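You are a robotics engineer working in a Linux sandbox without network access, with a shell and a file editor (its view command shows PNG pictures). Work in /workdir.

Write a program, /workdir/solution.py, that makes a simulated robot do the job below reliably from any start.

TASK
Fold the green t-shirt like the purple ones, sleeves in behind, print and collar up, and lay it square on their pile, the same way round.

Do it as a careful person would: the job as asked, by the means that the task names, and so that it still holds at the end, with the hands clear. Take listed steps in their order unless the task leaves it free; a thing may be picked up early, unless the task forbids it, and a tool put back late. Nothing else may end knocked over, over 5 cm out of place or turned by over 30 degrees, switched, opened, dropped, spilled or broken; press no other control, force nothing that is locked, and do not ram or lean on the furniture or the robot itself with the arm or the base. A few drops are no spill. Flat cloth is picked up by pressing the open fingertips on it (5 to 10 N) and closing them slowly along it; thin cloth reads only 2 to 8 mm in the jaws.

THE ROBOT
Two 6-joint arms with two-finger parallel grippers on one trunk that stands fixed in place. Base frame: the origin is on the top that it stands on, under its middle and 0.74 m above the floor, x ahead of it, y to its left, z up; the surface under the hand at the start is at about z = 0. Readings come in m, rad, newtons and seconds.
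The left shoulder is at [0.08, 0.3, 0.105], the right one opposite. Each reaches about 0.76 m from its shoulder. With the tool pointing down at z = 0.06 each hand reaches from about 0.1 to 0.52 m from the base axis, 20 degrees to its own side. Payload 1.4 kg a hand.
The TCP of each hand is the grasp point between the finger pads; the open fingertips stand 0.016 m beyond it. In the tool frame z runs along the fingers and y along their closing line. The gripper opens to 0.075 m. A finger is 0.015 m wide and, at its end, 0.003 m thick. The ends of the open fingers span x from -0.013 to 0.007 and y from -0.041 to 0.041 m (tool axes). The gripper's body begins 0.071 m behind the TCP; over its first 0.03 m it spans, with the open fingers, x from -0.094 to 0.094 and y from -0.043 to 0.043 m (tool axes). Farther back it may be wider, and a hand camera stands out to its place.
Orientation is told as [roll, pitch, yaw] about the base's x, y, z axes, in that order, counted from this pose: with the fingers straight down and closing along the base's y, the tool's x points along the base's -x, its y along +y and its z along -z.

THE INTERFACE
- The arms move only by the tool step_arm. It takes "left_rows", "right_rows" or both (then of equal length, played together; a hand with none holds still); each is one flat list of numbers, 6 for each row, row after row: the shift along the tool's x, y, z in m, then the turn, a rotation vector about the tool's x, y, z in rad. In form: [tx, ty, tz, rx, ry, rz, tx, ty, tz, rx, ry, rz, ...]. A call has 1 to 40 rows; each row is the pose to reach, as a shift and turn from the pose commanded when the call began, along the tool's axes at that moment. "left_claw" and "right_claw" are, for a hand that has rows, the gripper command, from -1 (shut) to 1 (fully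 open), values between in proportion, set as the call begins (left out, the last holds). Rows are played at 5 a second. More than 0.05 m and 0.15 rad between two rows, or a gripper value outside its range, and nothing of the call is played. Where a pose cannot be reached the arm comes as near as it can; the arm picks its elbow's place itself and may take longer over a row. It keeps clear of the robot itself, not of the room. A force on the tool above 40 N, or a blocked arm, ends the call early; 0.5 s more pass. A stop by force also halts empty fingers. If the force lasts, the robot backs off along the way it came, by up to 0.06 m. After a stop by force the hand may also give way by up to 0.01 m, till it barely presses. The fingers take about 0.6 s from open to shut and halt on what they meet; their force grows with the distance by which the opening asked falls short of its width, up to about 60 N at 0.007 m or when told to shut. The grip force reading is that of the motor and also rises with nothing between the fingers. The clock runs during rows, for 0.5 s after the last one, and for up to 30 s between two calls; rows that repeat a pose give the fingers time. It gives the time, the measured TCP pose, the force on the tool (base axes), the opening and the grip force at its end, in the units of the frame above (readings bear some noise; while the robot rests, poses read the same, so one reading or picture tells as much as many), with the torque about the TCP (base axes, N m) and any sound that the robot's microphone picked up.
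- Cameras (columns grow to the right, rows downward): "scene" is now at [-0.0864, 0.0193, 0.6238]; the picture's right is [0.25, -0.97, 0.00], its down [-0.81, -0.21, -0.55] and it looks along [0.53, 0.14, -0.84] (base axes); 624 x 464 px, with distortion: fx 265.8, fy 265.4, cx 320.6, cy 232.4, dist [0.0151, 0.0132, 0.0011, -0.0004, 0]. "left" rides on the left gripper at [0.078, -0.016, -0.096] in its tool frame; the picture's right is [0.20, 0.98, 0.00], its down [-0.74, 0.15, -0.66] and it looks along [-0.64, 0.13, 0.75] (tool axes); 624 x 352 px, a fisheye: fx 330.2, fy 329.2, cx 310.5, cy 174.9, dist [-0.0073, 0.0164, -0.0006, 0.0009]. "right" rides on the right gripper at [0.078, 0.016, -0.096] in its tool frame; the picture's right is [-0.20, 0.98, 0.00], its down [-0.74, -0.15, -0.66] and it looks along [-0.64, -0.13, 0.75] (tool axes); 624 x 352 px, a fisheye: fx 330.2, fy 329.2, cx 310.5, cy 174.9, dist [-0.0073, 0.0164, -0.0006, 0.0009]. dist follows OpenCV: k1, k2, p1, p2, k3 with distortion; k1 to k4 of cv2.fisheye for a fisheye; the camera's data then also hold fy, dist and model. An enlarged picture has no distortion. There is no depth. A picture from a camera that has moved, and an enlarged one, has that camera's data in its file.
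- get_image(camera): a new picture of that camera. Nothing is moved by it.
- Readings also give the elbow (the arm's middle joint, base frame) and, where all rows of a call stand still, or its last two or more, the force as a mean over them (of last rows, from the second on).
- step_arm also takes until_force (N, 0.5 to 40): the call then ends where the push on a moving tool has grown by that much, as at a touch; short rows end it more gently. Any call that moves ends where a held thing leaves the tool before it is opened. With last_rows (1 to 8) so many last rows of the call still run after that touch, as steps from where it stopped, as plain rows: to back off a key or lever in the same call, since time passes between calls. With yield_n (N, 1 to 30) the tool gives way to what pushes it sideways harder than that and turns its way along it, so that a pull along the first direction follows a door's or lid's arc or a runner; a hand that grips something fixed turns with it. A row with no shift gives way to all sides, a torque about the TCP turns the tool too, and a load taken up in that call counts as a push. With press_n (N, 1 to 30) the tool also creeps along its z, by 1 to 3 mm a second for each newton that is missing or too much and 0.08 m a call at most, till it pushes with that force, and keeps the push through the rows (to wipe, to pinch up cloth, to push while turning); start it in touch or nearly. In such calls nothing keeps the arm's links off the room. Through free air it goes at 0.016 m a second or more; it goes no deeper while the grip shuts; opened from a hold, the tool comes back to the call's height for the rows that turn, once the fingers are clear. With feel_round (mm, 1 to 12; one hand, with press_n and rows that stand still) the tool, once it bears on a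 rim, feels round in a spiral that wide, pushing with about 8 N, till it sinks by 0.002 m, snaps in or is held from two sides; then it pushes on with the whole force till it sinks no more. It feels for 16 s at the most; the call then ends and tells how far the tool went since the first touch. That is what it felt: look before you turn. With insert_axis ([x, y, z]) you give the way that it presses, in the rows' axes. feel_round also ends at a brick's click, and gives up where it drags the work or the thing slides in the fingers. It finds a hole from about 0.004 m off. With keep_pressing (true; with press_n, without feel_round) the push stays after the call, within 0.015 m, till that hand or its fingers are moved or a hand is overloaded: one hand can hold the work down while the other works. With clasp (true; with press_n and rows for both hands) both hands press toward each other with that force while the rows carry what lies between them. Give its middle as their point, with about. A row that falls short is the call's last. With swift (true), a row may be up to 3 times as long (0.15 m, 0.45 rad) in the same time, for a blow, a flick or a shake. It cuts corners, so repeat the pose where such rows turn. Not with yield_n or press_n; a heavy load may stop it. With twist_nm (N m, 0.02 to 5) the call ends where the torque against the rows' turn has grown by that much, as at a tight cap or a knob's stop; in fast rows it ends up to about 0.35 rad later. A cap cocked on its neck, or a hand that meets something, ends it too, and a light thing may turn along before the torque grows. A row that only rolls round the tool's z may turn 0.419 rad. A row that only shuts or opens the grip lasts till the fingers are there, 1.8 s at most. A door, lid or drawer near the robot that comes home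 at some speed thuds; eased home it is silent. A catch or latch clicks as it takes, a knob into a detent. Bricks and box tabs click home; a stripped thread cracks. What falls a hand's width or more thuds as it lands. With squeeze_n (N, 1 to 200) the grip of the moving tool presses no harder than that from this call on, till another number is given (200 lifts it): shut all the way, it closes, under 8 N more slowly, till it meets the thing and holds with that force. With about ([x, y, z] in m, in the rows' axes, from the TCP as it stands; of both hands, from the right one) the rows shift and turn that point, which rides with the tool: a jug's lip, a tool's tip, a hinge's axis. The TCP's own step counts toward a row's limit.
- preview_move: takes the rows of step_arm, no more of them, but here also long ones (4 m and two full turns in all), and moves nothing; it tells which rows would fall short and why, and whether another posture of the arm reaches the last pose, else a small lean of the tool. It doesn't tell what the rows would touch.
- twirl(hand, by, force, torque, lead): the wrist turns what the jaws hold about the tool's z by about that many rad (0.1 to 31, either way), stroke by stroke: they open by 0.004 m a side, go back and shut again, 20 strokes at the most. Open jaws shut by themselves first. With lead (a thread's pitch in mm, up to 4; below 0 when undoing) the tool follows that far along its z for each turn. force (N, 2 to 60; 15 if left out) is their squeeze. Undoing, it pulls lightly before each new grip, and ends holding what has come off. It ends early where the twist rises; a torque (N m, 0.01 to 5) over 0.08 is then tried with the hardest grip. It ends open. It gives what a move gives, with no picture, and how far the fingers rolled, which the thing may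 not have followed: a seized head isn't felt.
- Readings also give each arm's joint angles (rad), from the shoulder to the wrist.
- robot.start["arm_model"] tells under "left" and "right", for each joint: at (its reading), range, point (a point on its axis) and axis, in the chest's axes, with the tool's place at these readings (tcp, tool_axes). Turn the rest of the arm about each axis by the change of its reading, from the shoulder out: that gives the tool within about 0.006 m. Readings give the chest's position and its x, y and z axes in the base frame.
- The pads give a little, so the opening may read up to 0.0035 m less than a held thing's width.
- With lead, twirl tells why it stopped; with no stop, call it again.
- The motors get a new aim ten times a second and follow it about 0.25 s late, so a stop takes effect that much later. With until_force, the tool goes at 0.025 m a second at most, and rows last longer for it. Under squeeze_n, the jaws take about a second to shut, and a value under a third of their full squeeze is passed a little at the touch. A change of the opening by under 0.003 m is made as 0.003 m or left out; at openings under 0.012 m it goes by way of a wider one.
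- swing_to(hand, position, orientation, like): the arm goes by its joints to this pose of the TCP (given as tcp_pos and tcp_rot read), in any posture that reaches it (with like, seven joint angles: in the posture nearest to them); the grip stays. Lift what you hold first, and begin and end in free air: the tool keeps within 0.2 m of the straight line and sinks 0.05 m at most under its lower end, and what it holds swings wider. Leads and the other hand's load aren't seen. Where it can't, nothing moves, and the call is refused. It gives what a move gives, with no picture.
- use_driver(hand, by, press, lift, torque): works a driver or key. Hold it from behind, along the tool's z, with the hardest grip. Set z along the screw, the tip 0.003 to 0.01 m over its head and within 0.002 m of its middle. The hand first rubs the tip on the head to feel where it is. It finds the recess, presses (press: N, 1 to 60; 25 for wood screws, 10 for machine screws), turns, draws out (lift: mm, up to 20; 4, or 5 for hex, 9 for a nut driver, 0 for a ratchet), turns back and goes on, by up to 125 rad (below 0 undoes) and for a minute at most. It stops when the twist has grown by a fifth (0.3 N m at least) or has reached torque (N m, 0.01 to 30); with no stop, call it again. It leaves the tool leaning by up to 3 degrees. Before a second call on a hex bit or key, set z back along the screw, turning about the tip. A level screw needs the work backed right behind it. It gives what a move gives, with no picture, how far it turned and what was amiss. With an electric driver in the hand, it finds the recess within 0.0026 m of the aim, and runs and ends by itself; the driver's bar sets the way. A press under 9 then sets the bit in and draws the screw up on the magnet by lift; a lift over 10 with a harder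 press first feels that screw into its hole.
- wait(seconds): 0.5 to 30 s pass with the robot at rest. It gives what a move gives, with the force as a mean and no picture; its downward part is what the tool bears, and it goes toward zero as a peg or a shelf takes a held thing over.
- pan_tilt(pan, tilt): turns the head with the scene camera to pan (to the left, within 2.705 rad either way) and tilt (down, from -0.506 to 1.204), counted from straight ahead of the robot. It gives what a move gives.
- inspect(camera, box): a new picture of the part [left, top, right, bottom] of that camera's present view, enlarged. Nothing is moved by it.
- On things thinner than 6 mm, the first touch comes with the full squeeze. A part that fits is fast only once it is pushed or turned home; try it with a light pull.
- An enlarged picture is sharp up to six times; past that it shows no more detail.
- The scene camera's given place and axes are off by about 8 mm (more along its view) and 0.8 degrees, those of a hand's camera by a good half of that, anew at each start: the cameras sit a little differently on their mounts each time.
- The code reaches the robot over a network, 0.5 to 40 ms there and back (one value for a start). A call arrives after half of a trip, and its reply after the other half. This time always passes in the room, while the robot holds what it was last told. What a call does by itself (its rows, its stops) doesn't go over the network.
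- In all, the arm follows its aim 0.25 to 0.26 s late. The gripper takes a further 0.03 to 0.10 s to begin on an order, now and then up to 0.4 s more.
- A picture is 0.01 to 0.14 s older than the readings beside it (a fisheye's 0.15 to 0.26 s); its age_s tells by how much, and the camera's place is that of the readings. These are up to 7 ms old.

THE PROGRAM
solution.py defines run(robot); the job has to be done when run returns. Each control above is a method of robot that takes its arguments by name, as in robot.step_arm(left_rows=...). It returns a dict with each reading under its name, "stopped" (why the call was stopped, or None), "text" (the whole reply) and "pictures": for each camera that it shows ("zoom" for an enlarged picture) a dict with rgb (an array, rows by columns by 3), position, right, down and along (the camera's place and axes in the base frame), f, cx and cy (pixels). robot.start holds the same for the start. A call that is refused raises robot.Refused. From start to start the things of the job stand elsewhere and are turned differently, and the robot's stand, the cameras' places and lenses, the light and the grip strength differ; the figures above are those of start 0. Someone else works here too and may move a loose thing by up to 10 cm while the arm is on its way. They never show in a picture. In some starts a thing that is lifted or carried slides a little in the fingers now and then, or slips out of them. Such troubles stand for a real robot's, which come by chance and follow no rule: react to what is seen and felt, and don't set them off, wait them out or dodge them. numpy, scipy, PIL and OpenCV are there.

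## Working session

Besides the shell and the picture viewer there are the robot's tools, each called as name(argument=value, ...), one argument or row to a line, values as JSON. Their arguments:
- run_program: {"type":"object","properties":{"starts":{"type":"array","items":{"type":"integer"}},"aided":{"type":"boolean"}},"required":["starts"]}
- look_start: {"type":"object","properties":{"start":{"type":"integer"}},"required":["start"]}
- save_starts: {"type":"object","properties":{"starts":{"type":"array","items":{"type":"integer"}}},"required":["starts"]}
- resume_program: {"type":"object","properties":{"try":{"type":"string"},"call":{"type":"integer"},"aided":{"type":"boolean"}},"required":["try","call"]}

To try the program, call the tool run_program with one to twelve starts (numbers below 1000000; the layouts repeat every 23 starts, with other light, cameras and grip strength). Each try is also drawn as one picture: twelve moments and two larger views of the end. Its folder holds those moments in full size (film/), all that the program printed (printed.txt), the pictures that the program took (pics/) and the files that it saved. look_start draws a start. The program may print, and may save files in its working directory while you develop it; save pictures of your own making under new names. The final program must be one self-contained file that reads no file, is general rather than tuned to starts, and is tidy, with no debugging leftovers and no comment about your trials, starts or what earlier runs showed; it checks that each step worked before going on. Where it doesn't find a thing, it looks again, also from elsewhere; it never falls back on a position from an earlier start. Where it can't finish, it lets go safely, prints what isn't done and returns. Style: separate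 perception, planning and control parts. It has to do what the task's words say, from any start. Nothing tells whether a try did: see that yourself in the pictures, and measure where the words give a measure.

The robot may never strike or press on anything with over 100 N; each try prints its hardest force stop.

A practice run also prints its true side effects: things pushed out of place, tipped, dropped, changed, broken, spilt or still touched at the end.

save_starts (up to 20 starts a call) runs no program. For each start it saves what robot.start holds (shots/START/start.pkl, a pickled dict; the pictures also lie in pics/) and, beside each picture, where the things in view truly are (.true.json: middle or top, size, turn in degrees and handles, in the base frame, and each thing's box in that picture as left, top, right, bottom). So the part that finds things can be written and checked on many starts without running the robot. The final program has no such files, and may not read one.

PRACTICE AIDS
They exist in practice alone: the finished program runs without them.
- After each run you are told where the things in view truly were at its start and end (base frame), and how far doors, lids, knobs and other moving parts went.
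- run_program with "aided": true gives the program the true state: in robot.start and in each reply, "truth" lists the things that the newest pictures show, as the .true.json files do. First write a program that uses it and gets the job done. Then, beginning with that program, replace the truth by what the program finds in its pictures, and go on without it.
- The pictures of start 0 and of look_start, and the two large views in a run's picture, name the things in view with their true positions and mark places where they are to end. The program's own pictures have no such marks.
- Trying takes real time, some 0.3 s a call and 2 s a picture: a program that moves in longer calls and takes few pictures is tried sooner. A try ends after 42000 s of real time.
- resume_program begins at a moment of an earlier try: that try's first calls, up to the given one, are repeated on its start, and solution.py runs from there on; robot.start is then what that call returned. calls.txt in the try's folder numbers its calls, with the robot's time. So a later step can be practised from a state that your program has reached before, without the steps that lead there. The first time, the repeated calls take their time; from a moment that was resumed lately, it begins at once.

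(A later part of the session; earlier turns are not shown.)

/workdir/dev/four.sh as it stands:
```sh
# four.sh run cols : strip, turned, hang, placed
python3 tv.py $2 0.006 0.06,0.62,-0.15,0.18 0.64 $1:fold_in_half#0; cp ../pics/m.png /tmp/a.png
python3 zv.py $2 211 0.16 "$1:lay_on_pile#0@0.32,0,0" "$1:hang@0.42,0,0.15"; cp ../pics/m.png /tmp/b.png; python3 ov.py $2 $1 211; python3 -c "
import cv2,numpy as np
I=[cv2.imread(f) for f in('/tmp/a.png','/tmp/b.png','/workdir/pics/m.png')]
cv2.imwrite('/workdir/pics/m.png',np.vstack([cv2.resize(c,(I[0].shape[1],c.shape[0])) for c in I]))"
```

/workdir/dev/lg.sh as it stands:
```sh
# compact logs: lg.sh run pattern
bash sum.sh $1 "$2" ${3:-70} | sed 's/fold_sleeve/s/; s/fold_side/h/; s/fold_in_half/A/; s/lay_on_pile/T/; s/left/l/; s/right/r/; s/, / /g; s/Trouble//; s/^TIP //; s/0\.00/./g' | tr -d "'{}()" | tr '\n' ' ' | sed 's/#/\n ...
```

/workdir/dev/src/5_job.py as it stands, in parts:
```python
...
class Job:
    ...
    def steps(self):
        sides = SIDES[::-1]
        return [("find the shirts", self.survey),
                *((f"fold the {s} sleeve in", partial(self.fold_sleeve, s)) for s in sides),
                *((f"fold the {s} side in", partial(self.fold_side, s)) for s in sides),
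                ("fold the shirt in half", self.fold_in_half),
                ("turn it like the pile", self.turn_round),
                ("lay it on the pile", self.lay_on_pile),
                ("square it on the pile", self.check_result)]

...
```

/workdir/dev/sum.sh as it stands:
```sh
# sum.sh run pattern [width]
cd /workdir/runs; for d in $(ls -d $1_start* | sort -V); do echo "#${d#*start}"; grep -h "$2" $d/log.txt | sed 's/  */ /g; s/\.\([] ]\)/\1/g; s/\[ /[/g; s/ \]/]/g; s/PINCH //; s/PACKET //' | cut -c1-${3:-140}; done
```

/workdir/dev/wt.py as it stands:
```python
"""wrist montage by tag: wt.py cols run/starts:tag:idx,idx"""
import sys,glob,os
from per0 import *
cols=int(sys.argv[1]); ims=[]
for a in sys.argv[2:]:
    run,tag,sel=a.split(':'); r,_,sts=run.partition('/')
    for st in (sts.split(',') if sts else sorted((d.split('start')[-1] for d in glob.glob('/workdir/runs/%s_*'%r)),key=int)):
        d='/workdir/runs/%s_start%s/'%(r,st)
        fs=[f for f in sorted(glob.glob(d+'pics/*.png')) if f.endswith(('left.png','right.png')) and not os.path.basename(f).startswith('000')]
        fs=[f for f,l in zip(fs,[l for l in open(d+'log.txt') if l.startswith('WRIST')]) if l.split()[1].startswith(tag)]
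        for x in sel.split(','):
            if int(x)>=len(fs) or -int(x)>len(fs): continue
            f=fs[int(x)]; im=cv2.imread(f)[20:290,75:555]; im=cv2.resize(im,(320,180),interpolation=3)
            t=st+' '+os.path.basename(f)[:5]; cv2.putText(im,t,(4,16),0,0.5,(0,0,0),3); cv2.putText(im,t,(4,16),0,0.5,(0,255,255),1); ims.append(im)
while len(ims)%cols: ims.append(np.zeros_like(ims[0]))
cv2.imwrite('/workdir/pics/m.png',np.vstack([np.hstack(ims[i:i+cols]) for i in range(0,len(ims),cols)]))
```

run_program(
  starts=[28,32,44,45,47,48],
  aided=true,
)

```text
start 28: the program ran to its end; ended at 278 s after 210 calls; force stops 0; side effects: none; picture: runs/039_start28/film.png
truly, at the start (base frame, m): green t-shirt middle [0.325, 0.017, 0.002], its own corners (two of the hem, then the upper outer ends) [[0.585, 0.199, 0.002], [0.584, -0.166, 0.003], [0.197, -0.257, 0.003], [0.198, 0.292, 0.003]], the middle of its top edge [0.101, 0.018, 0.002], 100% lying open; folded purple t-shirt middle [0.461, 0.394, 0.031], turned 88.0 degrees; folded purple t-shirt middle [0.455, 0.388, 0.01], turned 86.0 degrees
truly, at the end (base frame, m): green t-shirt middle [0.476, 0.39, 0.056], its own corners (two of the hem, then the upper outer ends) [[0.355, 0.338, 0.05], [0.365, 0.432, 0.055], [0.459, 0.399, 0.047], [0.519, 0.355, 0.051]], the middle of its top edge [0.362, 0.376, 0.057], 29% lying open; folded purple t-shirt middle [0.457, 0.393, 0.031], turned 88.0 degrees; folded purple t-shirt middle [0.452, 0.387, 0.01], turned 85.0 degrees
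The green shirt lies folded on the pile.

start 32: the program ran to its end; ended at 388 s after 327 calls; force stops 0; side effects: none; picture: runs/039_start32/film.png
truly, at the start (base frame, m): green t-shirt middle [0.317, 0.012, 0.002], its own corners (two of the hem, then the upper outer ends) [[0.586, 0.18, 0.002], [0.567, -0.184, 0.003], [0.176, -0.255, 0.003], [0.205, 0.293, 0.003]], the middle of its top edge [0.094, 0.024, 0.002], 100% lying open; folded purple t-shirt middle [0.444, 0.38, 0.031], turned 89.0 degrees; folded purple t-shirt middle [0.439, 0.374, 0.01], turned 87.0 degrees
truly, at the end (base frame, m): green t-shirt middle [0.305, 0.002, 0.011], its own corners (two of the hem, then the upper outer ends) [[0.201, -0.044, 0.016], [0.206, 0.068, 0.007], [0.268, -0.018, 0.005], [0.341, -0.01, 0.008]], the middle of its top edge [0.196, -0.057, 0.024], 32% lying open; folded purple t-shirt middle [0.444, 0.38, 0.031], turned 89.0 degrees; folded purple t-shirt middle [0.439, 0.374, 0.01], turned 87.0 degrees
Not done: lay it on the pile; square it on the pile (the hem stayed on the table).

start 44: the program ran to its end; ended at 259 s after 241 calls; force stops 0; side effects: none; picture: runs/039_start44/film.png
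truly, at the start (base frame, m): green t-shirt middle [0.302, -0.025, 0.002], its own corners (two of the hem, then the upper outer ends) [[0.56, 0.159, 0.002], [0.563, -0.206, 0.003], [0.177, -0.301, 0.003], [0.173, 0.248, 0.003]], the middle of its top edge [0.078, -0.027, 0.002], 100% lying open; folded purple t-shirt middle [0.416, 0.365, 0.031], turned 85.0 degrees; folded purple t-shirt middle [0.409, 0.36, 0.01], turned 82.0 degrees
truly, at the end (base frame, m): green t-shirt middle [0.424, 0.363, 0.054], its own corners (two of the hem, then the upper outer ends) [[0.303, 0.33, 0.051], [0.329, 0.407, 0.052], [0.443, 0.374, 0.046], [0.455, 0.322, 0.051]], the middle of its top edge [0.305, 0.38, 0.048], 29% lying open; folded purple t-shirt middle [0.415, 0.365, 0.031], turned 85.0 degrees; folded purple t-shirt middle [0.409, 0.359, 0.01], turned 82.0 degrees
The green shirt lies folded on the pile.

start 45: the program ran to its end; ended at 256 s after 199 calls; force stops 0; side effects: none; picture: runs/039_start45/film.png
truly, at the start (base frame, m): green t-shirt middle [0.322, 0.038, 0.002], its own corners (two of the hem, then the upper outer ends) [[0.576, 0.229, 0.002], [0.588, -0.136, 0.003], [0.204, -0.241, 0.003], [0.186, 0.308, 0.003]], the middle of its top edge [0.099, 0.03, 0.002], 100% lying open; folded purple t-shirt middle [0.407, 0.423, 0.031], turned 93.0 degrees; folded purple t-shirt middle [0.402, 0.417, 0.01], turned 91.0 degrees
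truly, at the end (base frame, m): green t-shirt middle [0.415, 0.422, 0.056], its own corners (two of the hem, then the upper outer ends) [[0.307, 0.38, 0.051], [0.319, 0.446, 0.052], [0.385, 0.399, 0.046], [0.46, 0.388, 0.049]], the middle of its top edge [0.295, 0.413, 0.047], 27% lying open; folded purple t-shirt middle [0.405, 0.422, 0.031], turned 93.0 degrees; folded purple t-shirt middle [0.4, 0.415, 0.01], turned 90.0 degrees
The green shirt lies folded on the pile.

start 47: the program ran to its end; ended at 261 s after 205 calls; force stops 0; side effects: none; picture: runs/039_start47/film.png
truly, at the start (base frame, m): green t-shirt middle [0.33, 0.027, 0.002], its own corners (two of the hem, then the upper outer ends) [[0.588, 0.212, 0.002], [0.591, -0.153, 0.003], [0.205, -0.248, 0.003], [0.201, 0.301, 0.003]], the middle of its top edge [0.106, 0.025, 0.002], 100% lying open; folded purple t-shirt middle [0.408, 0.405, 0.031], turned 99.0 degrees; folded purple t-shirt middle [0.403, 0.398, 0.01], turned 96.0 degrees
truly, at the end (base frame, m): green t-shirt middle [0.408, 0.402, 0.053], its own corners (two of the hem, then the upper outer ends) [[0.3, 0.337, 0.05], [0.301, 0.433, 0.053], [0.383, 0.374, 0.056], [0.449, 0.386, 0.048]], the middle of its top edge [0.296, 0.366, 0.048], 30% lying open; folded purple t-shirt middle [0.408, 0.405, 0.031], turned 99.0 degrees; folded purple t-shirt middle [0.403, 0.398, 0.01], turned 96.0 degrees
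The green shirt lies folded on the pile.

start 48: the program ran to its end; ended at 265 s after 219 calls; force stops 0; side effects: none; picture: runs/039_start48/film.png
truly, at the start (base frame, m): green t-shirt middle [0.317, -0.022, 0.002], its own corners (two of the hem, then the upper outer ends) [[0.589, 0.14, 0.002], [0.562, -0.223, 0.003], [0.169, -0.286, 0.003], [0.211, 0.261, 0.003]], the middle of its top edge [0.093, -0.005, 0.002], 100% lying open; folded purple t-shirt middle [0.393, 0.363, 0.031], turned 89.0 degrees; folded purple t-shirt middle [0.387, 0.357, 0.01], turned 86.0 degrees
truly, at the end (base frame, m): green t-shirt middle [0.399, 0.365, 0.053], its own corners (two of the hem, then the upper outer ends) [[0.278, 0.315, 0.051], [0.291, 0.425, 0.053], [0.371, 0.346, 0.049], [0.438, 0.342, 0.046]], the middle of its top edge [0.278, 0.358, 0.046], 30% lying open; folded purple t-shirt middle [0.393, 0.363, 0.031], turned 89.0 degrees; folded purple t-shirt middle [0.387, 0.357, 0.01], turned 86.0 degrees
The green shirt lies folded on the pile.
```

```bash
cd /workdir/dev; bash lg.sh 039 "^PINCH lay\|^FAIL.*Trou\|^LIFTED\|^SLANT\|^RESULT\|^HEMV\|^DRAPED\|^STRIP fold_in" 120; bash four.sh 039 6
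```

```text
#28 STRIP A [103 103 106 107 108 108 108 108 105 108 93 100 71 85] HEMV r 81 102 T [.32] moved [21] HEMV l 98 108 T [.35] moved [22] LIFTED 30 SLANT -220 DRAPED slant 80 ends [138 124 110] mid [-12 -18 -17] hands -2 DRAPED slant -33 ends [124 124 119] mid [-3 -7 -4] hands -1 DRAPED slant -74 ends [121 129 127] mid [-2 -8 -4] hands -2 RESULT [11 -3] -0.4 [229 226] off 14 out 11 
#32 STRIP A [106 106 112 111 113 113 114 113 109 111 102 99 96 80] HEMV r 96 110 T [.24] moved [17] HEMV l 88 100 T [.6] moved [22] LIFTED -2 FAIL 0 the hem stayed on the table HEMV r 104 117 T [.3] moved [20] HEMV l 98 116 T [.51] moved [23] LIFTED 0 FAIL 1 the hem stayed on the table HEMV r 96 121 T [.33] moved [19] HEMV l 91 123 T [.69] moved [25] LIFTED 8 FAIL 2 the hem stayed on the table HEMV r 104 123 T [.39] moved [20] HEMV l 94 129 T [.69] moved [25] LIFTED -1 FAIL 3 the hem stayed on the table 
#44 STRIP A [104 104 108 109 109 110 113 112 116 114 109 111 101 108] HEMV r 102 106 T [.61] moved [18] HEMV l 91 103 T [.34] moved [19] LIFTED 47 SLANT -36 DRAPED slant 80 ends [116 112 114] mid [0 -1 2] hands -4 RESULT [2 2] -1.0 [232 229] off 14 out 14 
#45 STRIP A [100 100 105 107 109 109 111 112 110 109 106 103 100 93] HEMV r 97 105 T [.62] moved [20] HEMV l 91 106 T [.59] moved [22] LIFTED 52 SLANT -80 DRAPED slant 80 ends [109 116 120] mid [-2 2 4] hands -2 RESULT [3 3] 1.2 [229 223] off 12 out 10 
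#47 STRIP A [102 103 107 107 109 109 111 112 111 115 105 111 106 105] HEMV r 98 106 T [.44] moved [19] HEMV l 98 102 T [.56] moved [21] LIFTED 47 SLANT -50 DRAPED slant 80 ends [104 107 111] mid [-8 -2 3] hands -3 RESULT [-3 -3] 2.8 [229 225] off 17 out 13 
#48 STRIP A [105 104 108 108 109 109 112 112 115 113 112 110 111 109] HEMV r 104 112 T [.59] moved [19] HEMV l 111 112 T [.48] moved [22] LIFTED 46 SLANT -14 DRAPED slant 80 ends [108 112 121] mid [0 3 8] hands -3 RESULT [0 0] 5.6 [234 228] off 20 out 10 
```

View /workdir/pics/m.png

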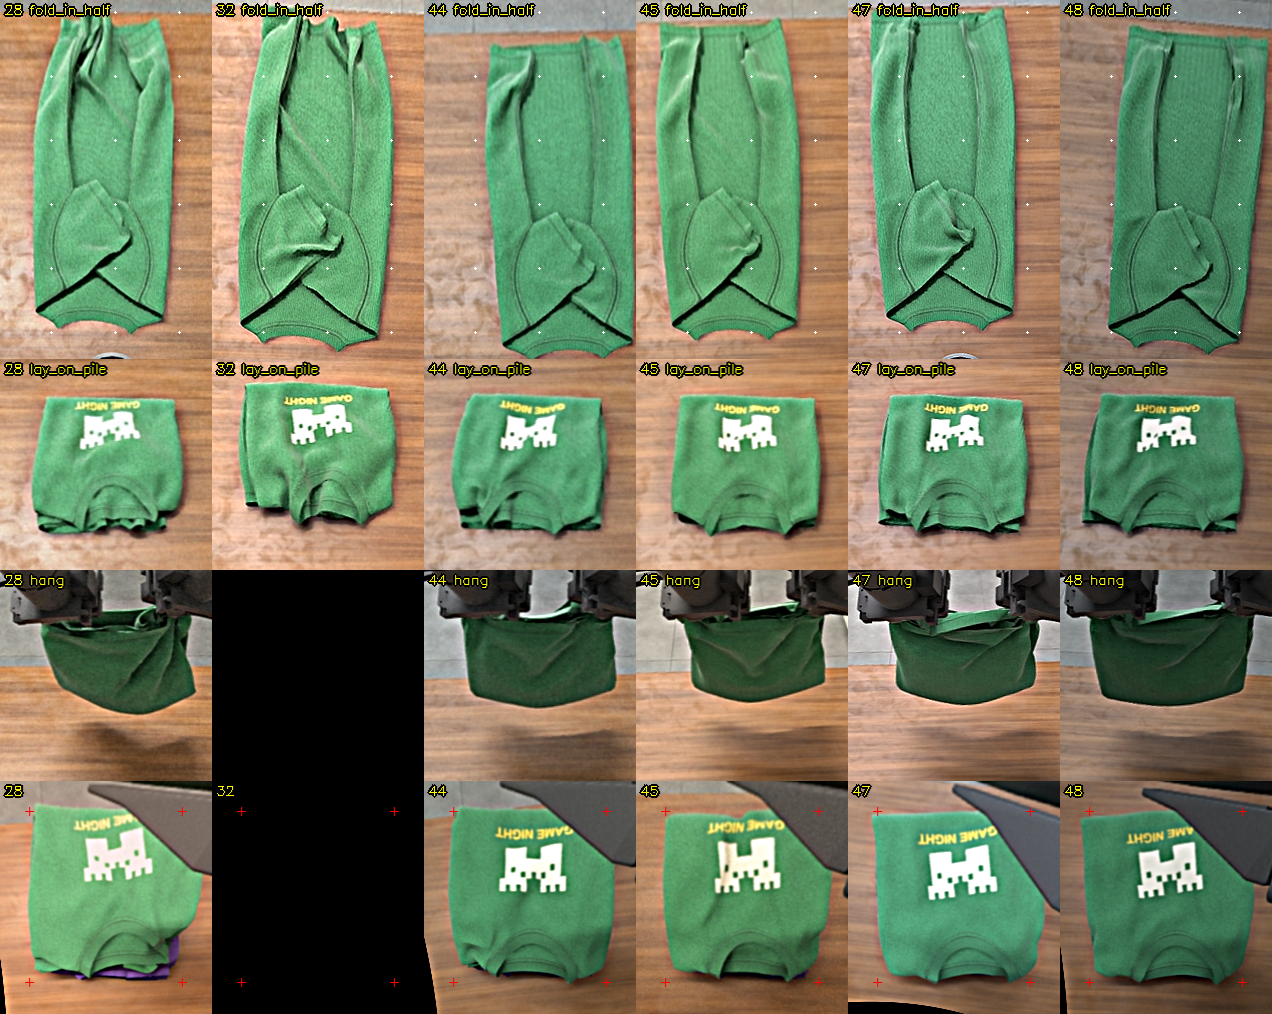

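```bash
cd /workdir/dev; python3 wt.py 4 039/32:lay_on:0,1,2,3,4,5,6,7 039/48:lay_on:0,1,2,3; grep -A12 "^HEMV right" ../runs/039_start32/log.txt | head -14 | sed 's/lay_on_pile//' | cut -c1-100;  grep -A12 "^HEMV right" ../runs/039_start48/log.txt | tail -9 | sed 's/lay_on_pile//' | cut -c1-100
```

```text
HEMV right 96 110
   approach t=225.9  | r [219, -73, 46] F [-0.7, -0.3, 3.6] gap 0.0561
   land t=226.8  | r [222, -70, 25] F [0.4, 0.7, 3.7] gap 0.0561
   land t=227.9  | r [223, -69, 11] F [-0.1, -0.3, 3.4] gap 0.0561
   land t=228.8  | r [222, -67, 9] F [-1.2, -0.6, 10.4] gap 0.0561
   land t=229.9  | r [221, -67, 8] F [2.2, 1.7, 11.7] gap 0.0558
WRIST  right
TIP  right [-3, 1] [1, 1] z 4
   shut t=231.3  | r [216, -69, 6] F [-7.5, -2.1, 12.6] gap 0.0381
   shut t=232.6  | r [227, -72, 5] F [-7.5, -2.0, 11.7] gap 0.0189
   shut t=233.9  | r [238, -74, 6] F [-7.8, -2.4, 11.8] gap 0.0024
PINCH  [0.0024] moved [17]
   lay_on_pile t=235.4  | r [236, -81, 16] F [1.9, 4.7, 1.4] gap 0.0024
--
   land t=213.7  | r [220, -74, 8] F [-3.1, -0.9, 9.7] gap 0.0556
   land t=214.8  | r [219, -74, 8] F [-0.4, 0.7, 10.9] gap 0.0554
WRIST  right
TIP  right [0, 1] [3, 4] z 3
   shut t=216.1  | r [224, -76, 6] F [-7.3, -1.8, 13.9] gap 0.0372
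   shut t=217.5  | r [234, -77, 8] F [-7.9, -3.3, 12.9] gap 0.0174
   shut t=218.8  | r [238, -78, 8] F [-7.3, -1.7, 15.0] gap 0.0059
PINCH  [0.0059] moved [19]
   lay_on_pile t=220.3  | r [238, -82, 20] F [3.0, 5.0, 2.3] gap 0.0053
```

View /workdir/pics/m.png

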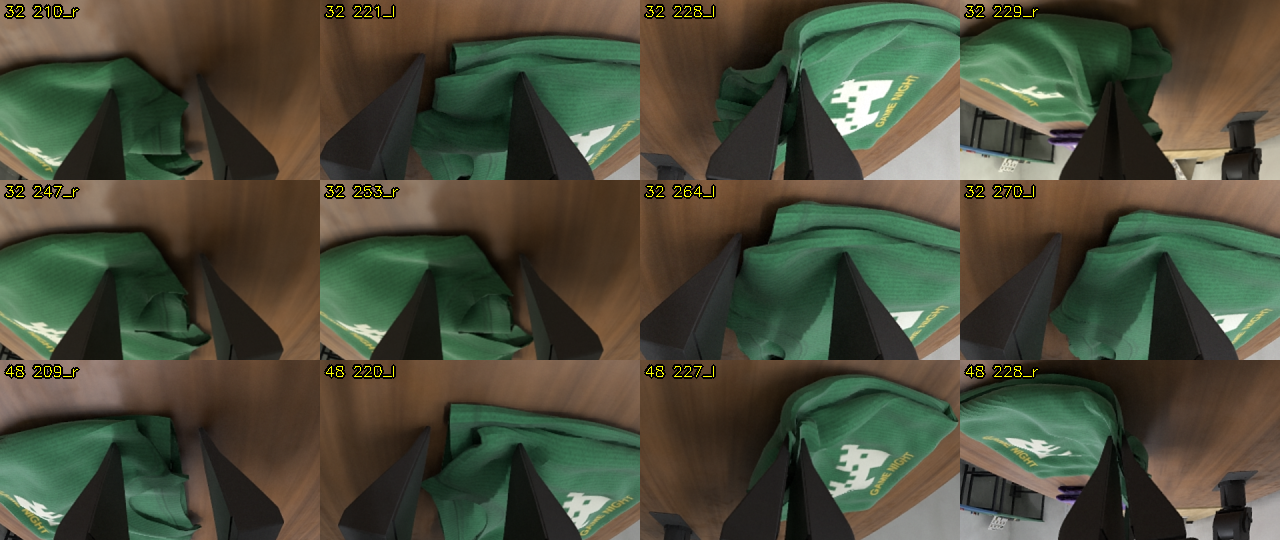

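```bash
cd /workdir/dev; wc -l src/*; cat src/1_geometry.py src/2_perception.py
```

```text
  168 src/1_geometry.py
  374 src/2_perception.py
  117 src/3_planning.py
  186 src/4_control.py
  292 src/5_job.py
 1137 total
"""Fold the green t-shirt like the purple ones and lay it square on their pile.

The shirt lies face down. Its sleeves and sides are folded in, its collar half is peeled over onto its hem half,
the packet is turned on the table to face like the pile, and both hands lift it by its open end and drape it there.
"""
import math
import re
from contextlib import suppress
from functools import partial
from itertools import product

import cv2
import numpy as np
from scipy.optimize import least_squares
from scipy.spatial import cKDTree
from scipy.spatial.transform import Rotation
LOG = open("log.txt", "w", buffering=1)  #D
def log(*a): print(*a, file=LOG)  #D
def mm(x): return np.round(np.asarray(x) * 1000).astype(int).tolist()  #D

# ---------------------------------------------------------------------------------------------------- geometry

SIDES = ("left", "right")
SIGN = {"left": 1, "right": -1}
RIGHT_ANGLE = math.pi / 2
UP = np.array([0.0, 0.0, 1.0])
DOWN = np.diag([-1.0, 1.0, -1.0])  # the tool's axes with the fingers straight down
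TIP = np.array([-0.003, 0.0, 0.016])  # the fingertips in the tool frame
rad = math.radians


class Trouble(Exception):
    """A move or a look went wrong; the step may be tried again."""


class NotDone(Exception):
    """A step can't be finished."""


def unit(angle):
    return np.array([math.cos(angle), math.sin(angle), 0.0])


def azimuth(vector):
    return math.atan2(vector[1], vector[0])


def wrap(angle):
    return (angle + math.pi) % (2 * math.pi) - math.pi


def rot(vector):
    return cv2.Rodrigues(np.asarray(vector, float))[0]


def rotvec(R):
    return Rotation.from_matrix(R).as_rotvec()


def pose(point, yaw, tilt=0.0, toward=0.0):
    """A hand's pose: the fingertips' place, the yaw, and how far the fingers lean toward x and y."""
    return np.r_[point, yaw, tilt * unit(toward)[:2]]


def shifted(p, by):
    return np.r_[p[:3] + by, p[3:]]


def tool_axes(p):
    return rot([p[5], -p[4], 0]) @ rot(p[3] * UP) @ DOWN


def to_pose(point, R, near_yaw):
    p = pose(point, near_yaw, math.acos(np.clip(-R[2, 2], -1, 1)), azimuth(R[:, 2]))
    p[3] -= azimuth(tool_axes(p).T @ R[:, 0])
    return p


def tip_drop(R, gap):
    """How far the lowest corner of the fingertips lies below their middle."""
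    return np.abs(R[2, :2]) @ [0.01, gap / 2]


class Frame:
    """A place on the table: u runs away from the collar, v to the left of that."""

    def __init__(self, origin, yaw):
        self.o, self.yaw = np.r_[origin[:2], 0.0], yaw
        self.u, self.v = unit(yaw), unit(yaw + RIGHT_ANGLE)

    def at(self, u, v, z=0.0):
        return self.o + u * self.u + v * self.v + z * UP

    def moved(self, u, v):
        return Frame(self.at(u, v), self.yaw)

    def local(self, points):
        d = np.asarray(points, float)[..., :2] - self.o[:2]
        return np.stack([d @ self.u[:2], d @ self.v[:2]], -1)


class Chain:
    """The kinematics of one arm, up to the fingertips."""
    LEAST_ELBOW = 0.5

    def __init__(self, model, chest):
        self.live = [i for i, a in enumerate(model["axis"]) if np.linalg.norm(a) > 0.5]
        self.at, self.range, self.axis, self.point = (
            np.array([model[key][i] for i in self.live], float) for key in ("at", "range", "axis", "point"))
        self.axis /= np.linalg.norm(self.axis, axis=1)[:, None]
        self.point += chest
        self.tool = Rotation.from_matrix(np.array(model["tool_axes"]).T).as_matrix()
        self.tip = np.array(model["tcp"]) + chest + self.tool @ TIP
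        self.error = np.zeros(9)  # of the six joints' readings, and of the arm's place

    def forward(self, q, error=None):
        """The fingertips' place, the tool's axes, and how each joint shifts and turns them."""
        error = self.error if error is None else error
        R, t = np.eye(3), error[6:]
        axes, points = [], []
        for a, p, d in zip(self.axis, self.point, q + error[:6] - self.at):
            axes.append(R @ a)
            points.append(R @ p + t)
            turn = rot(a * d)
            t = t + R @ (p - turn @ p)
            R = R @ turn
        tip = R @ self.tip + t
        return tip, R @ self.tool, np.cross(axes, tip - np.array(points)), np.array(axes)

    def tcp(self, q):
        """The pose that the robot itself takes its tool to have."""
        p, R = self.forward(q, np.zeros(9))[:2]
        return p - R @ TIP, R

    def bearing(self, point):
        return azimuth(point[:3] - self.point[0])

    def radius(self, point):
        return np.linalg.norm(point[:2] - self.point[0, :2])

    def rough_yaw(self, q):
        return q[[0, 5]] @ self.axis[[0, 5], 2]

    def nearest(self, goal, q=None):
        """Joint angles for a pose, its place before its turn, and the distance and angle by which they miss it."""
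        if q is None:
            q = self.at.copy()
            q[[0, 5]] = np.diff([0, self.bearing(goal), goal[3]]) * self.axis[[0, 5], 2]
        lo, hi = self.range[:, 0] + 0.06, self.range[:, 1] - 0.06
        lo[2] = self.LEAST_ELBOW
        q, wanted = np.clip(q, lo, hi), tool_axes(goal)
        for _ in range(60):
            p, R, shifts, turns = self.forward(q)
            off, turned = goal[:3] - p, rotvec(wanted @ R.T)
            J = np.vstack([shifts.T, 0.02 * turns.T])
            while True:
                dq = np.linalg.solve(J.T @ J + 2e-5 * np.eye(6), J.T @ np.r_[off, 0.02 * turned])
                stuck = ((q <= lo) & (dq < 0)) | ((q >= hi) & (dq > 0))
                if not stuck.any():
                    break
                J[:, stuck] = 0
            step = np.abs(dq).max()
            if step < 3e-4:
                break
            q = np.clip(q + dq * min(1, 0.3 / step), lo, hi)
        return q, np.linalg.norm(off), np.linalg.norm(turned)


# -------------------------------------------------------------------------------------------------- perception

# Half the outline of the flat shirt as (u, v), from the middle of its neck round to the hem's corner.
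HALF_SHIRT = np.array([(0.0, 0.0), (-0.003, 0.03), (-0.016, 0.057), (-0.004, 0.075), (0.031, 0.165), (0.099, 0.279),
                       (0.112, 0.281), (0.204, 0.223), (0.188, 0.1825), (0.484, 0.1825)])
SHIRT_LENGTH, SHIRT_HALF = HALF_SHIRT[-1]
SLEEVE_END = HALF_SHIRT[:, 1].max()
PRINT_TO_NECK = 0.155
FOLD_LINE = 0.104  # from the shirt's middle to where a side is folded over
CLOTH = 0.003  # the height of flat cloth
PILE_TOP = 0.042


def axes_of(pic):
    return np.c_[pic["right"], pic["down"], pic["along"]]


def placed(pic, position, axes):
    return dict(pic, position=position, right=axes[:, 0], down=axes[:, 1], along=axes[:, 2])


def fisheye_gain(pic, angle):
    return 1 + sum(k * angle ** (2 * i + 2) for i, k in enumerate(pic["dist"]))


def project(pic, points):
    d = points - np.asarray(pic["position"])
    depth = np.maximum(d @ pic["along"], 1e-3)
    x, y = d @ pic["right"] / depth, d @ pic["down"] / depth
    if pic.get("model") == "fisheye":
        r = np.hypot(x, y) + 1e-9
        s = np.arctan(r) * fisheye_gain(pic, np.arctan(r)) / r
        x, y = x * s, y * s
    elif pic.get("dist") is not None:
        k1, k2, p1, p2, k3 = pic["dist"]
        r2 = np.minimum(x * x + y * y, 4.0)
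        s = 1 + k1 * r2 + k2 * r2 ** 2 + k3 * r2 ** 3
        x, y = x * s + 2 * p1 * x * y + p2 * (r2 + 2 * x * x), y * s + p1 * (r2 + 2 * y * y) + 2 * p2 * x * y
    return np.stack([pic["cx"] + pic["f"] * x, pic["cy"] + pic.get("fy", pic["f"]) * y], -1)


def morph(mask, operation, size):
    return cv2.morphologyEx(mask.astype(np.uint8), operation, np.ones((size, size), np.uint8)) > 0


def colour_masks(rgb):
    r, g, b = np.moveaxis(rgb, -1, 0) / (rgb.sum(axis=2) + 15)
    return {"green": morph((g - r > 0.07) & (g - b > 0.03), cv2.MORPH_OPEN, 3),
            "purple": morph((b - g > 0.075) & (r - g > 0.01), cv2.MORPH_OPEN, 3)}


def smoothed(pic):
    return cv2.GaussianBlur(np.asarray(pic["rgb"], np.float32), (0, 0), 0.7)


def sample(pic, points):
    """The colours that a picture shows at a grid of points."""
    px = project(pic, points).astype(np.float32)
    return cv2.remap(smoothed(pic), px[..., 0], px[..., 1], cv2.INTER_LINEAR)


def edge_rays(pic):
    """Rays, in a fisheye's or an undistorted camera's axes, to the green cloth's edge where no dark finger hides it."""
    rgb = smoothed(pic)
    green, light = colour_masks(rgb)["green"], rgb.sum(axis=2)
    if not green.any():
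        raise Trouble("the green shirt is not in view")
    hidden = morph(morph((light < 0.75 * np.median(light[green])) & ~green, cv2.MORPH_OPEN, 5), cv2.MORPH_DILATE, 15)
    hidden = np.pad(hidden[3:-3, 3:-3], 3, constant_values=True)
    px = np.vstack(cv2.findContours(green.astype(np.uint8), cv2.RETR_EXTERNAL, cv2.CHAIN_APPROX_NONE)[0])[:, 0]
    xy = (px[~hidden[px[:, 1], px[:, 0]]][::8] - (pic["cx"], pic["cy"])) / (pic["f"], pic.get("fy", pic["f"]))
    r = np.linalg.norm(xy, axis=1, keepdims=True) + 1e-9
    angle = np.arctan(r)
    for _ in range(6 * (pic.get("model") == "fisheye")):
        angle = r / fisheye_gain(pic, angle)
    return np.c_[xy / r * np.sin(angle), np.cos(angle)]


def largest(mask):
    """The contour of a mask's largest piece."""
    found = cv2.findContours(mask.astype(np.uint8), cv2.RETR_EXTERNAL, cv2.CHAIN_APPROX_NONE)[0]
    contour = max(found, key=cv2.contourArea, default=[])
    if len(contour) < 40:
        raise Trouble("the cloth is not in view")
    return contour


class TopView:
    """A picture laid out on a level plane, as seen from above."""

    def __init__(self, pic, area, z=CLOTH, cell=0.0015):
        self.cell = cell
        self.xy = np.stack(np.meshgrid(*(np.arange(*ends, cell) for ends in area), indexing="ij"), -1)
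        self.rgb = sample(pic, np.dstack([self.xy, np.full(self.xy.shape[:2], z)]))
        self.masks = colour_masks(self.rgb)
        self.green = self.xy[self.masks["green"]]

    def outline(self, mask):
        columns, rows = largest(mask)[:, 0].T
        return self.xy[rows, columns]

    def garment(self, colour):
        """Masks of the largest piece of a colour together with its print, and of the print alone."""
        mask = self.masks[colour]
        hull = cv2.fillConvexPoly(np.zeros(mask.shape, np.uint8), cv2.convexHull(largest(mask)), 1) > 0
        pale = self.rgb.min(axis=2)
        ground = np.median(pale[mask & hull])
        white = hull & (pale > ground + max(45, 0.55 * (np.percentile(pale[hull], 99) - ground)))
        white = morph(white & ~mask, cv2.MORPH_OPEN, 5)
        return hull & (mask | morph(white, cv2.MORPH_DILATE, 49)), white

    def tip(self, around, toward, radius=0.06):
        """The point, a little inside the green cloth near a place, that lies farthest toward an azimuth."""
        depth = cv2.distanceTransform(self.masks["green"].astype(np.uint8), cv2.DIST_L2, 5) * self.cell
        points = self.xy[(depth > 0.004) & (np.linalg.norm(self.xy - around[:2], axis=2) < radius)]
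        if len(points) > 50:
            reach = points @ unit(toward)[:2]
            tip = points[reach > reach.max() - 0.002].mean(axis=0)
            if np.linalg.norm(tip - around[:2]) < radius - 0.005:
                return np.r_[tip, 0.0]
        raise Trouble("the cloth's corner doesn't show")

    def corner(self, around, yaw, sign, inward):
        """The place on the near end of green cloth, which runs along an azimuth, at a distance from its left (sign 1) or right side."""
        cloth = Shape(self.green, Frame(around, yaw))
        v = sign * (cloth.side(0.04, sign) - inward)
        return cloth.at(-cloth.end(v, -1), v)


class Shape(Frame):
    """An outline together with the frame in which it is measured."""

    def __init__(self, outline, frame):
        super().__init__(frame.o, frame.yaw)
        self.outline, self.uv = outline, frame.local(outline)

    def side(self, u, sign):
        """How far the outline reaches to the left (sign 1) or right (-1) at u."""
        return self.reach(sign * self.uv[:, 1], self.uv[:, 0] - u)

    def end(self, v, sign):
        """How far the outline reaches along u (sign 1) or against it (-1) at v."""
        return self.reach(sign * self.uv[:, 0], self.uv[:, 1] - v)

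    def middle(self, u):
        return (self.side(u, 1) - self.side(u, -1)) / 2

    @staticmethod
    def reach(along, across):
        near = np.abs(across) < 0.005
        if not near.any():
            raise Trouble("the shirt has not the shape that it should have")
        return along[near].max()


class Box(Shape):
    """A folded shirt: the rectangle that fits it, with u toward the end that its print lies nearest to."""

    def __init__(self, outline, logo):
        centre, size, angle = cv2.minAreaRect((outline * 1000).astype(np.float32))
        quarters = round((azimuth(logo * 1000 - centre) - rad(angle)) / RIGHT_ANGLE)
        guess = np.r_[np.r_[centre, np.roll(size, quarters)] / 1000, rad(angle) + quarters * RIGHT_ANGLE]

        def beyond(x):
            return (np.abs(Frame(x, x[4]).local(outline)) - x[2:4] / 2).max(axis=1)

        x = least_squares(beyond, guess, loss="soft_l1", f_scale=0.003).x
        super().__init__(outline, Frame(x, wrap(x[4])))
        self.length, self.width = self.size = x[2:4]
        self.sticks_out, self.logo = beyond(x).max(), self.local(logo)

    def corners(self):
        return np.array([self.at(*self.size * (a, b) / 2) for a in (-1, 1) for b in (-1, 1)])


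def shirt_outline(folded=(), step=0.002):
    """Points along the flat shirt's outline, with the sleeves of some sides folded in."""
    tucked = np.vstack([HALF_SHIRT[:4], (0.008, FOLD_LINE), (0.25, FOLD_LINE + 0.01), HALF_SHIRT[-1]])
    left, right = (tucked if s in folded else HALF_SHIRT for s in SIDES)
    polygon = np.vstack([left, right[:0:-1] * [1, -1]])
    return np.vstack([np.linspace(a, b, max(1, int(np.linalg.norm(b - a) / step)), endpoint=False)
                      for a, b in zip(polygon, np.roll(polygon, -1, 0))])


def fit_shirt(outline, folded=()):
    """The flat shirt's frame, and the share of an outline's points that fit it."""
    tree = cKDTree(shirt_outline(folded))
    model, seen = tree.data @ [1, 1j], outline[::2] @ [1, 1j]
    fits = []
    for yaw in np.arange(8) * math.pi / 4:
        a = np.exp(1j * yaw)
        b = seen.mean() - a * model.mean()
        for k in range(60):
            local = (seen - b) / a
            dist, index = tree.query(np.c_[local.real, local.imag])
            w = 1 / (1 + (dist / max(0.004, 0.05 * 0.85 ** k)) ** 2) ** 2
            m0, s0 = np.average(model[index], weights=w), np.average(seen, weights=w)
            a = np.sum(w * (seen - s0) * np.conj(model[index] - m0)) / np.sum(w * abs(model[index] - m0) ** 2)
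            if k < 20 or folded:
                a /= abs(a)
            b = s0 - a * m0
        fits.append((Frame(np.array([b.real, b.imag]), float(np.angle(a))), np.mean(dist < 0.006)))
    return max(fits, key=lambda fit: fit[1])


def fit_strip(outline, rough):
    """The shirt with its sleeves folded in: its frame starts at the neck and runs midway between its sides."""
    shape = Shape(outline, rough)
    us = np.arange(0.035, SHIRT_LENGTH / 2, 0.02) - shape.end(0, -1)
    slope, offset = np.polyfit(us, [shape.middle(u) for u in us], 1)
    axis = Frame(rough.at(0, offset), rough.yaw + math.atan(slope))
    u, v = axis.local(outline).T
    peak_u, peak_v = HALF_SHIRT[2]
    peaks = [u[np.abs(v - sign * peak_v) < 0.03].min() for sign in (1, -1)]
    return Shape(outline, axis.moved(np.mean(peaks) - peak_u, 0))


class ShirtGauge:
    """The flat shirt as a pattern by which cameras are calibrated."""

    def __init__(self):
        self.tree = cKDTree(shirt_outline(step=0.0005))
        along = np.roll(self.tree.data, -1, 0) - self.tree.data
        self.normals = along[:, ::-1] * [1, -1] / np.linalg.norm(along, axis=1)[:, None]

    def misfit(self, frame, rays, position, axes):
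        """By how many of their standard errors a camera's rays miss the edge of the shirt that lies in a frame."""
        rays = rays @ axes.T
        drop = np.maximum(-rays[:, 2], 0.05)
        distance = (position[2] - CLOTH) / drop
        uv = frame.local(position + rays * distance[:, None])
        miss, index = self.tree.query(uv)
        normals = self.normals[index]
        glance = np.hypot(1, np.sum(normals * frame.local(frame.o + rays), axis=1) / drop)
        outward = np.sign(np.sum((uv - self.tree.data[index]) * normals, axis=1))
        return outward * miss / np.hypot(0.001, 0.003 * distance * glance)


def calibrate(misfit, spread):
    """The errors, of known spreads, that best explain a set of measurements of which some are wrong."""
    def residuals(x, scale):
        r = misfit(x * spread)
        return np.r_[0.2 * scale * np.sign(r) * np.sqrt(np.log1p((r / scale) ** 2)), x]

    x = np.zeros(len(spread))
    for scale in (20.0, 5.0, 1.5):
        x = least_squares(residuals, x, args=(scale,), max_nfev=12).x
    log("CAL", mm(x * spread), "%.2f" % np.median(np.abs(misfit(x * spread))))  #D
    if np.median(np.abs(misfit(x * spread))) > 1.8:
        raise Trouble("the views of the green shirt don't agree")
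    return x * spread


class HeadCamera:
    """The scene camera, with the error of its mount worked out from the shirt's shape."""
    TABLE = ((-0.05, 0.8), (-0.85, 0.85))
    SPREAD = np.r_[0.008, 0.008, 0.012, [0.012] * 3, 0.05, 0.05, 0.1]  # of its place and turn, and of the shirt's

    def __init__(self, robot, pan):
        self.robot, self.error = robot, np.zeros(6)
        robot.pan_tilt(pan=pan, tilt=1.0)
        self.whole = robot.get_image(camera="scene")["pictures"]["scene"]
        view = TopView(self.whole, self.TABLE, cell=0.003)
        cloth = np.vstack([view.outline(mask) for mask in view.masks.values()])
        self.area = np.c_[cloth.min(axis=0) - 0.1, cloth.max(axis=0) + 0.1]

    def picture(self):
        """An enlarged picture of the work area, with the camera's data corrected."""
        px = project(self.whole, np.array([[x, y, 0] for x in self.area[0] for y in self.area[1]]))
        px = np.clip(px, 0, np.array(self.whole["rgb"].shape[1::-1]) - 1)
        reply = self.robot.inspect(camera="scene", box=[int(v) for v in np.r_[px.min(axis=0), px.max(axis=0)]])
        looked(reply)  #D
        pic = reply["pictures"]["zoom"]
        return placed(pic, pic["position"] + self.error[:3], rot(self.error[3:]) @ axes_of(pic))

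    def learn(self, gauge, frame):
        pic = self.picture()
        rays = edge_rays(pic)
        self.error = calibrate(lambda x: gauge.misfit(Frame(frame.at(*x[6:8]), frame.yaw + x[8]), rays,
                                                      pic["position"] + x[:3], rot(x[3:6]) @ axes_of(pic)), self.SPREAD)[:6]
        log("EYE", self.error.round(5).tolist())  #D

    def view(self, z=CLOTH):
        return TopView(self.picture(), self.area, z)

    def footprint(self, colour, low, high):
        """The outline of a garment whose sides stand between two heights, and the middle of its print, if it shows."""
        pic = self.picture()
        lower, upper = (TopView(pic, self.area, z) for z in (low, high))
        mask, white = upper.garment(colour)
        logo = np.median(upper.xy[white], axis=0) if white.sum() * upper.cell ** 2 > 0.0008 else None
        return lower.outline(lower.garment(colour)[0] & mask), logo

    def box(self, colour, low, high):
        outline, logo = self.footprint(colour, low, high)
        if logo is None:
            raise Trouble(f"the {colour} shirt's print doesn't show")
        box = Box(outline, logo)
        log("BOX", colour, mm(box.o[:2]), "yaw %.1f" % math.degrees(box.yaw), mm(box.size), "out", mm(box.sticks_out), "logo", mm(box.logo))  #D
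        return box

    def slant(self, frame, top):
        """How far cloth that hangs across a frame's origin strays to the left, as a share of its drop."""
        vs, zs = np.arange(-0.17, 0.17, 0.002), np.arange(0.0, top, 0.002)
        green = colour_masks(sample(self.picture(), frame.o + np.outer(vs, frame.v) + np.outer(zs, UP)[:, None]))["green"]
        columns, rows = largest(green)[:, 0].T
        sheet = Shape(np.c_[top - zs[rows], vs[columns]], Frame(np.zeros(2), 0.0))
        drops = sheet.end(0, 1) - np.array([0.03, 0.045, 0.06])
        log("HANG", mm([sheet.end(v, 1) for v in (0.07, 0, -0.07)]), [(mm(sheet.side(d, 1)), mm(sheet.side(d, -1))) for d in drops[[0, 2]]])  #D
        return np.mean([sheet.middle(drop) / drop for drop in drops])


class HandCamera:
    """A hand's camera; its views of the fingertips and of the flat shirt give its own errors and those of its arm."""
    # of the joints' readings, of the fingertips' place at the start, and of the camera's place and turn
    SPREAD = np.r_[0.02, 0.005, 0.005, [0.06] * 3, 0.012, 0.012, 0.004, [0.005] * 3, [0.008] * 3]

    def __init__(self, robot, arm):
        self.robot, self.arm = robot, arm
        pic = robot.start["pictures"][arm.side]
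        self.place, self.axes, self.error = (pic["position"] - arm.pos) @ arm.R, arm.R.T @ axes_of(pic), np.zeros(6)

    def riding(self, tip, R, error):
        """The camera's place and axes for a pose of the hand."""
        return tip + R @ (self.place + error[:3]), R @ self.axes @ rot(error[3:])

    def picture(self):
        arm = self.arm
        pic = self.robot.get_image(camera=arm.side)["pictures"][arm.side]
        log("WRIST", where(), arm.side)  #D
        return dict(placed(pic, *self.riding(arm.pos, arm.R, self.error)), q=arm.q, gap=arm.gap)

    def view(self, height):
        """The cloth round the fingertips, on the plane at a height above them."""
        arm = self.arm
        area = np.c_[arm.pos[:2] - 0.09, arm.pos[:2] + 0.09]
        return TopView(self.picture(), area, arm.pos[2] - tip_drop(arm.R, arm.gap) + height, cell=0.001)

    def pixels(self, pic, points, error):
        """Where a picture shows points that ride with the hand."""
        return project(placed(pic, *self.riding(np.zeros(3), np.eye(3), error)), points)

    def fingertips(self, pics):
        """The fingertips in the hand's axes and as pixels: what is darker in one of two pictures with different openings."""
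        light = [cv2.GaussianBlur(np.log(np.sum(pic["rgb"], axis=2) + 20.0), (0, 0), 1.0) for pic in pics]
        change = light[1] - light[0] - np.median(light[1] - light[0])
        found = []
        for pic, darker in zip(pics, (change, -change)):
            for sign in (-1, 1):
                tip = np.array([0.01, sign * (pic["gap"] / 2 + 0.0015), 0.0])
                x, y = self.pixels(pic, tip, np.zeros(6)).astype(int) - (36, 40)
                patch = darker[y:y + 90, x:x + 72]
                with suppress(Trouble):
                    finger = largest(patch > max(0.15, 0.45 * np.percentile(patch, 97)))[:, 0]
                    top = finger[:, 1].min()
                    found.append(np.r_[tip, x + finger[finger[:, 1] <= top + 3, 0].mean(), y + top])
        return np.split(np.reshape(found, (-1, 5)), [3], axis=1)

    def learn(self, gauge, frame, finger_pics, shirt_pics):
        chain, (tips, px) = self.arm.chain, self.fingertips(finger_pics)
        views = [(pic["q"], edge_rays(pic)) for pic in shirt_pics]

        def arm_error(x):
            return np.r_[x[:6], x[6:9] + chain.tip - chain.forward(chain.at, np.r_[x[:6], 0, 0, 0])[0]]

        def misfit(x):
            error = arm_error(x)
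            edges = [gauge.misfit(frame, rays, *self.riding(*chain.forward(q, error)[:2], x[9:])) for q, rays in views]
            return np.concatenate(edges + [(self.pixels(finger_pics[0], tips, x[9:]) - px).ravel() / 2] * 10)

        x = calibrate(misfit, self.SPREAD)
        chain.error, self.error = arm_error(x), x[9:]
```

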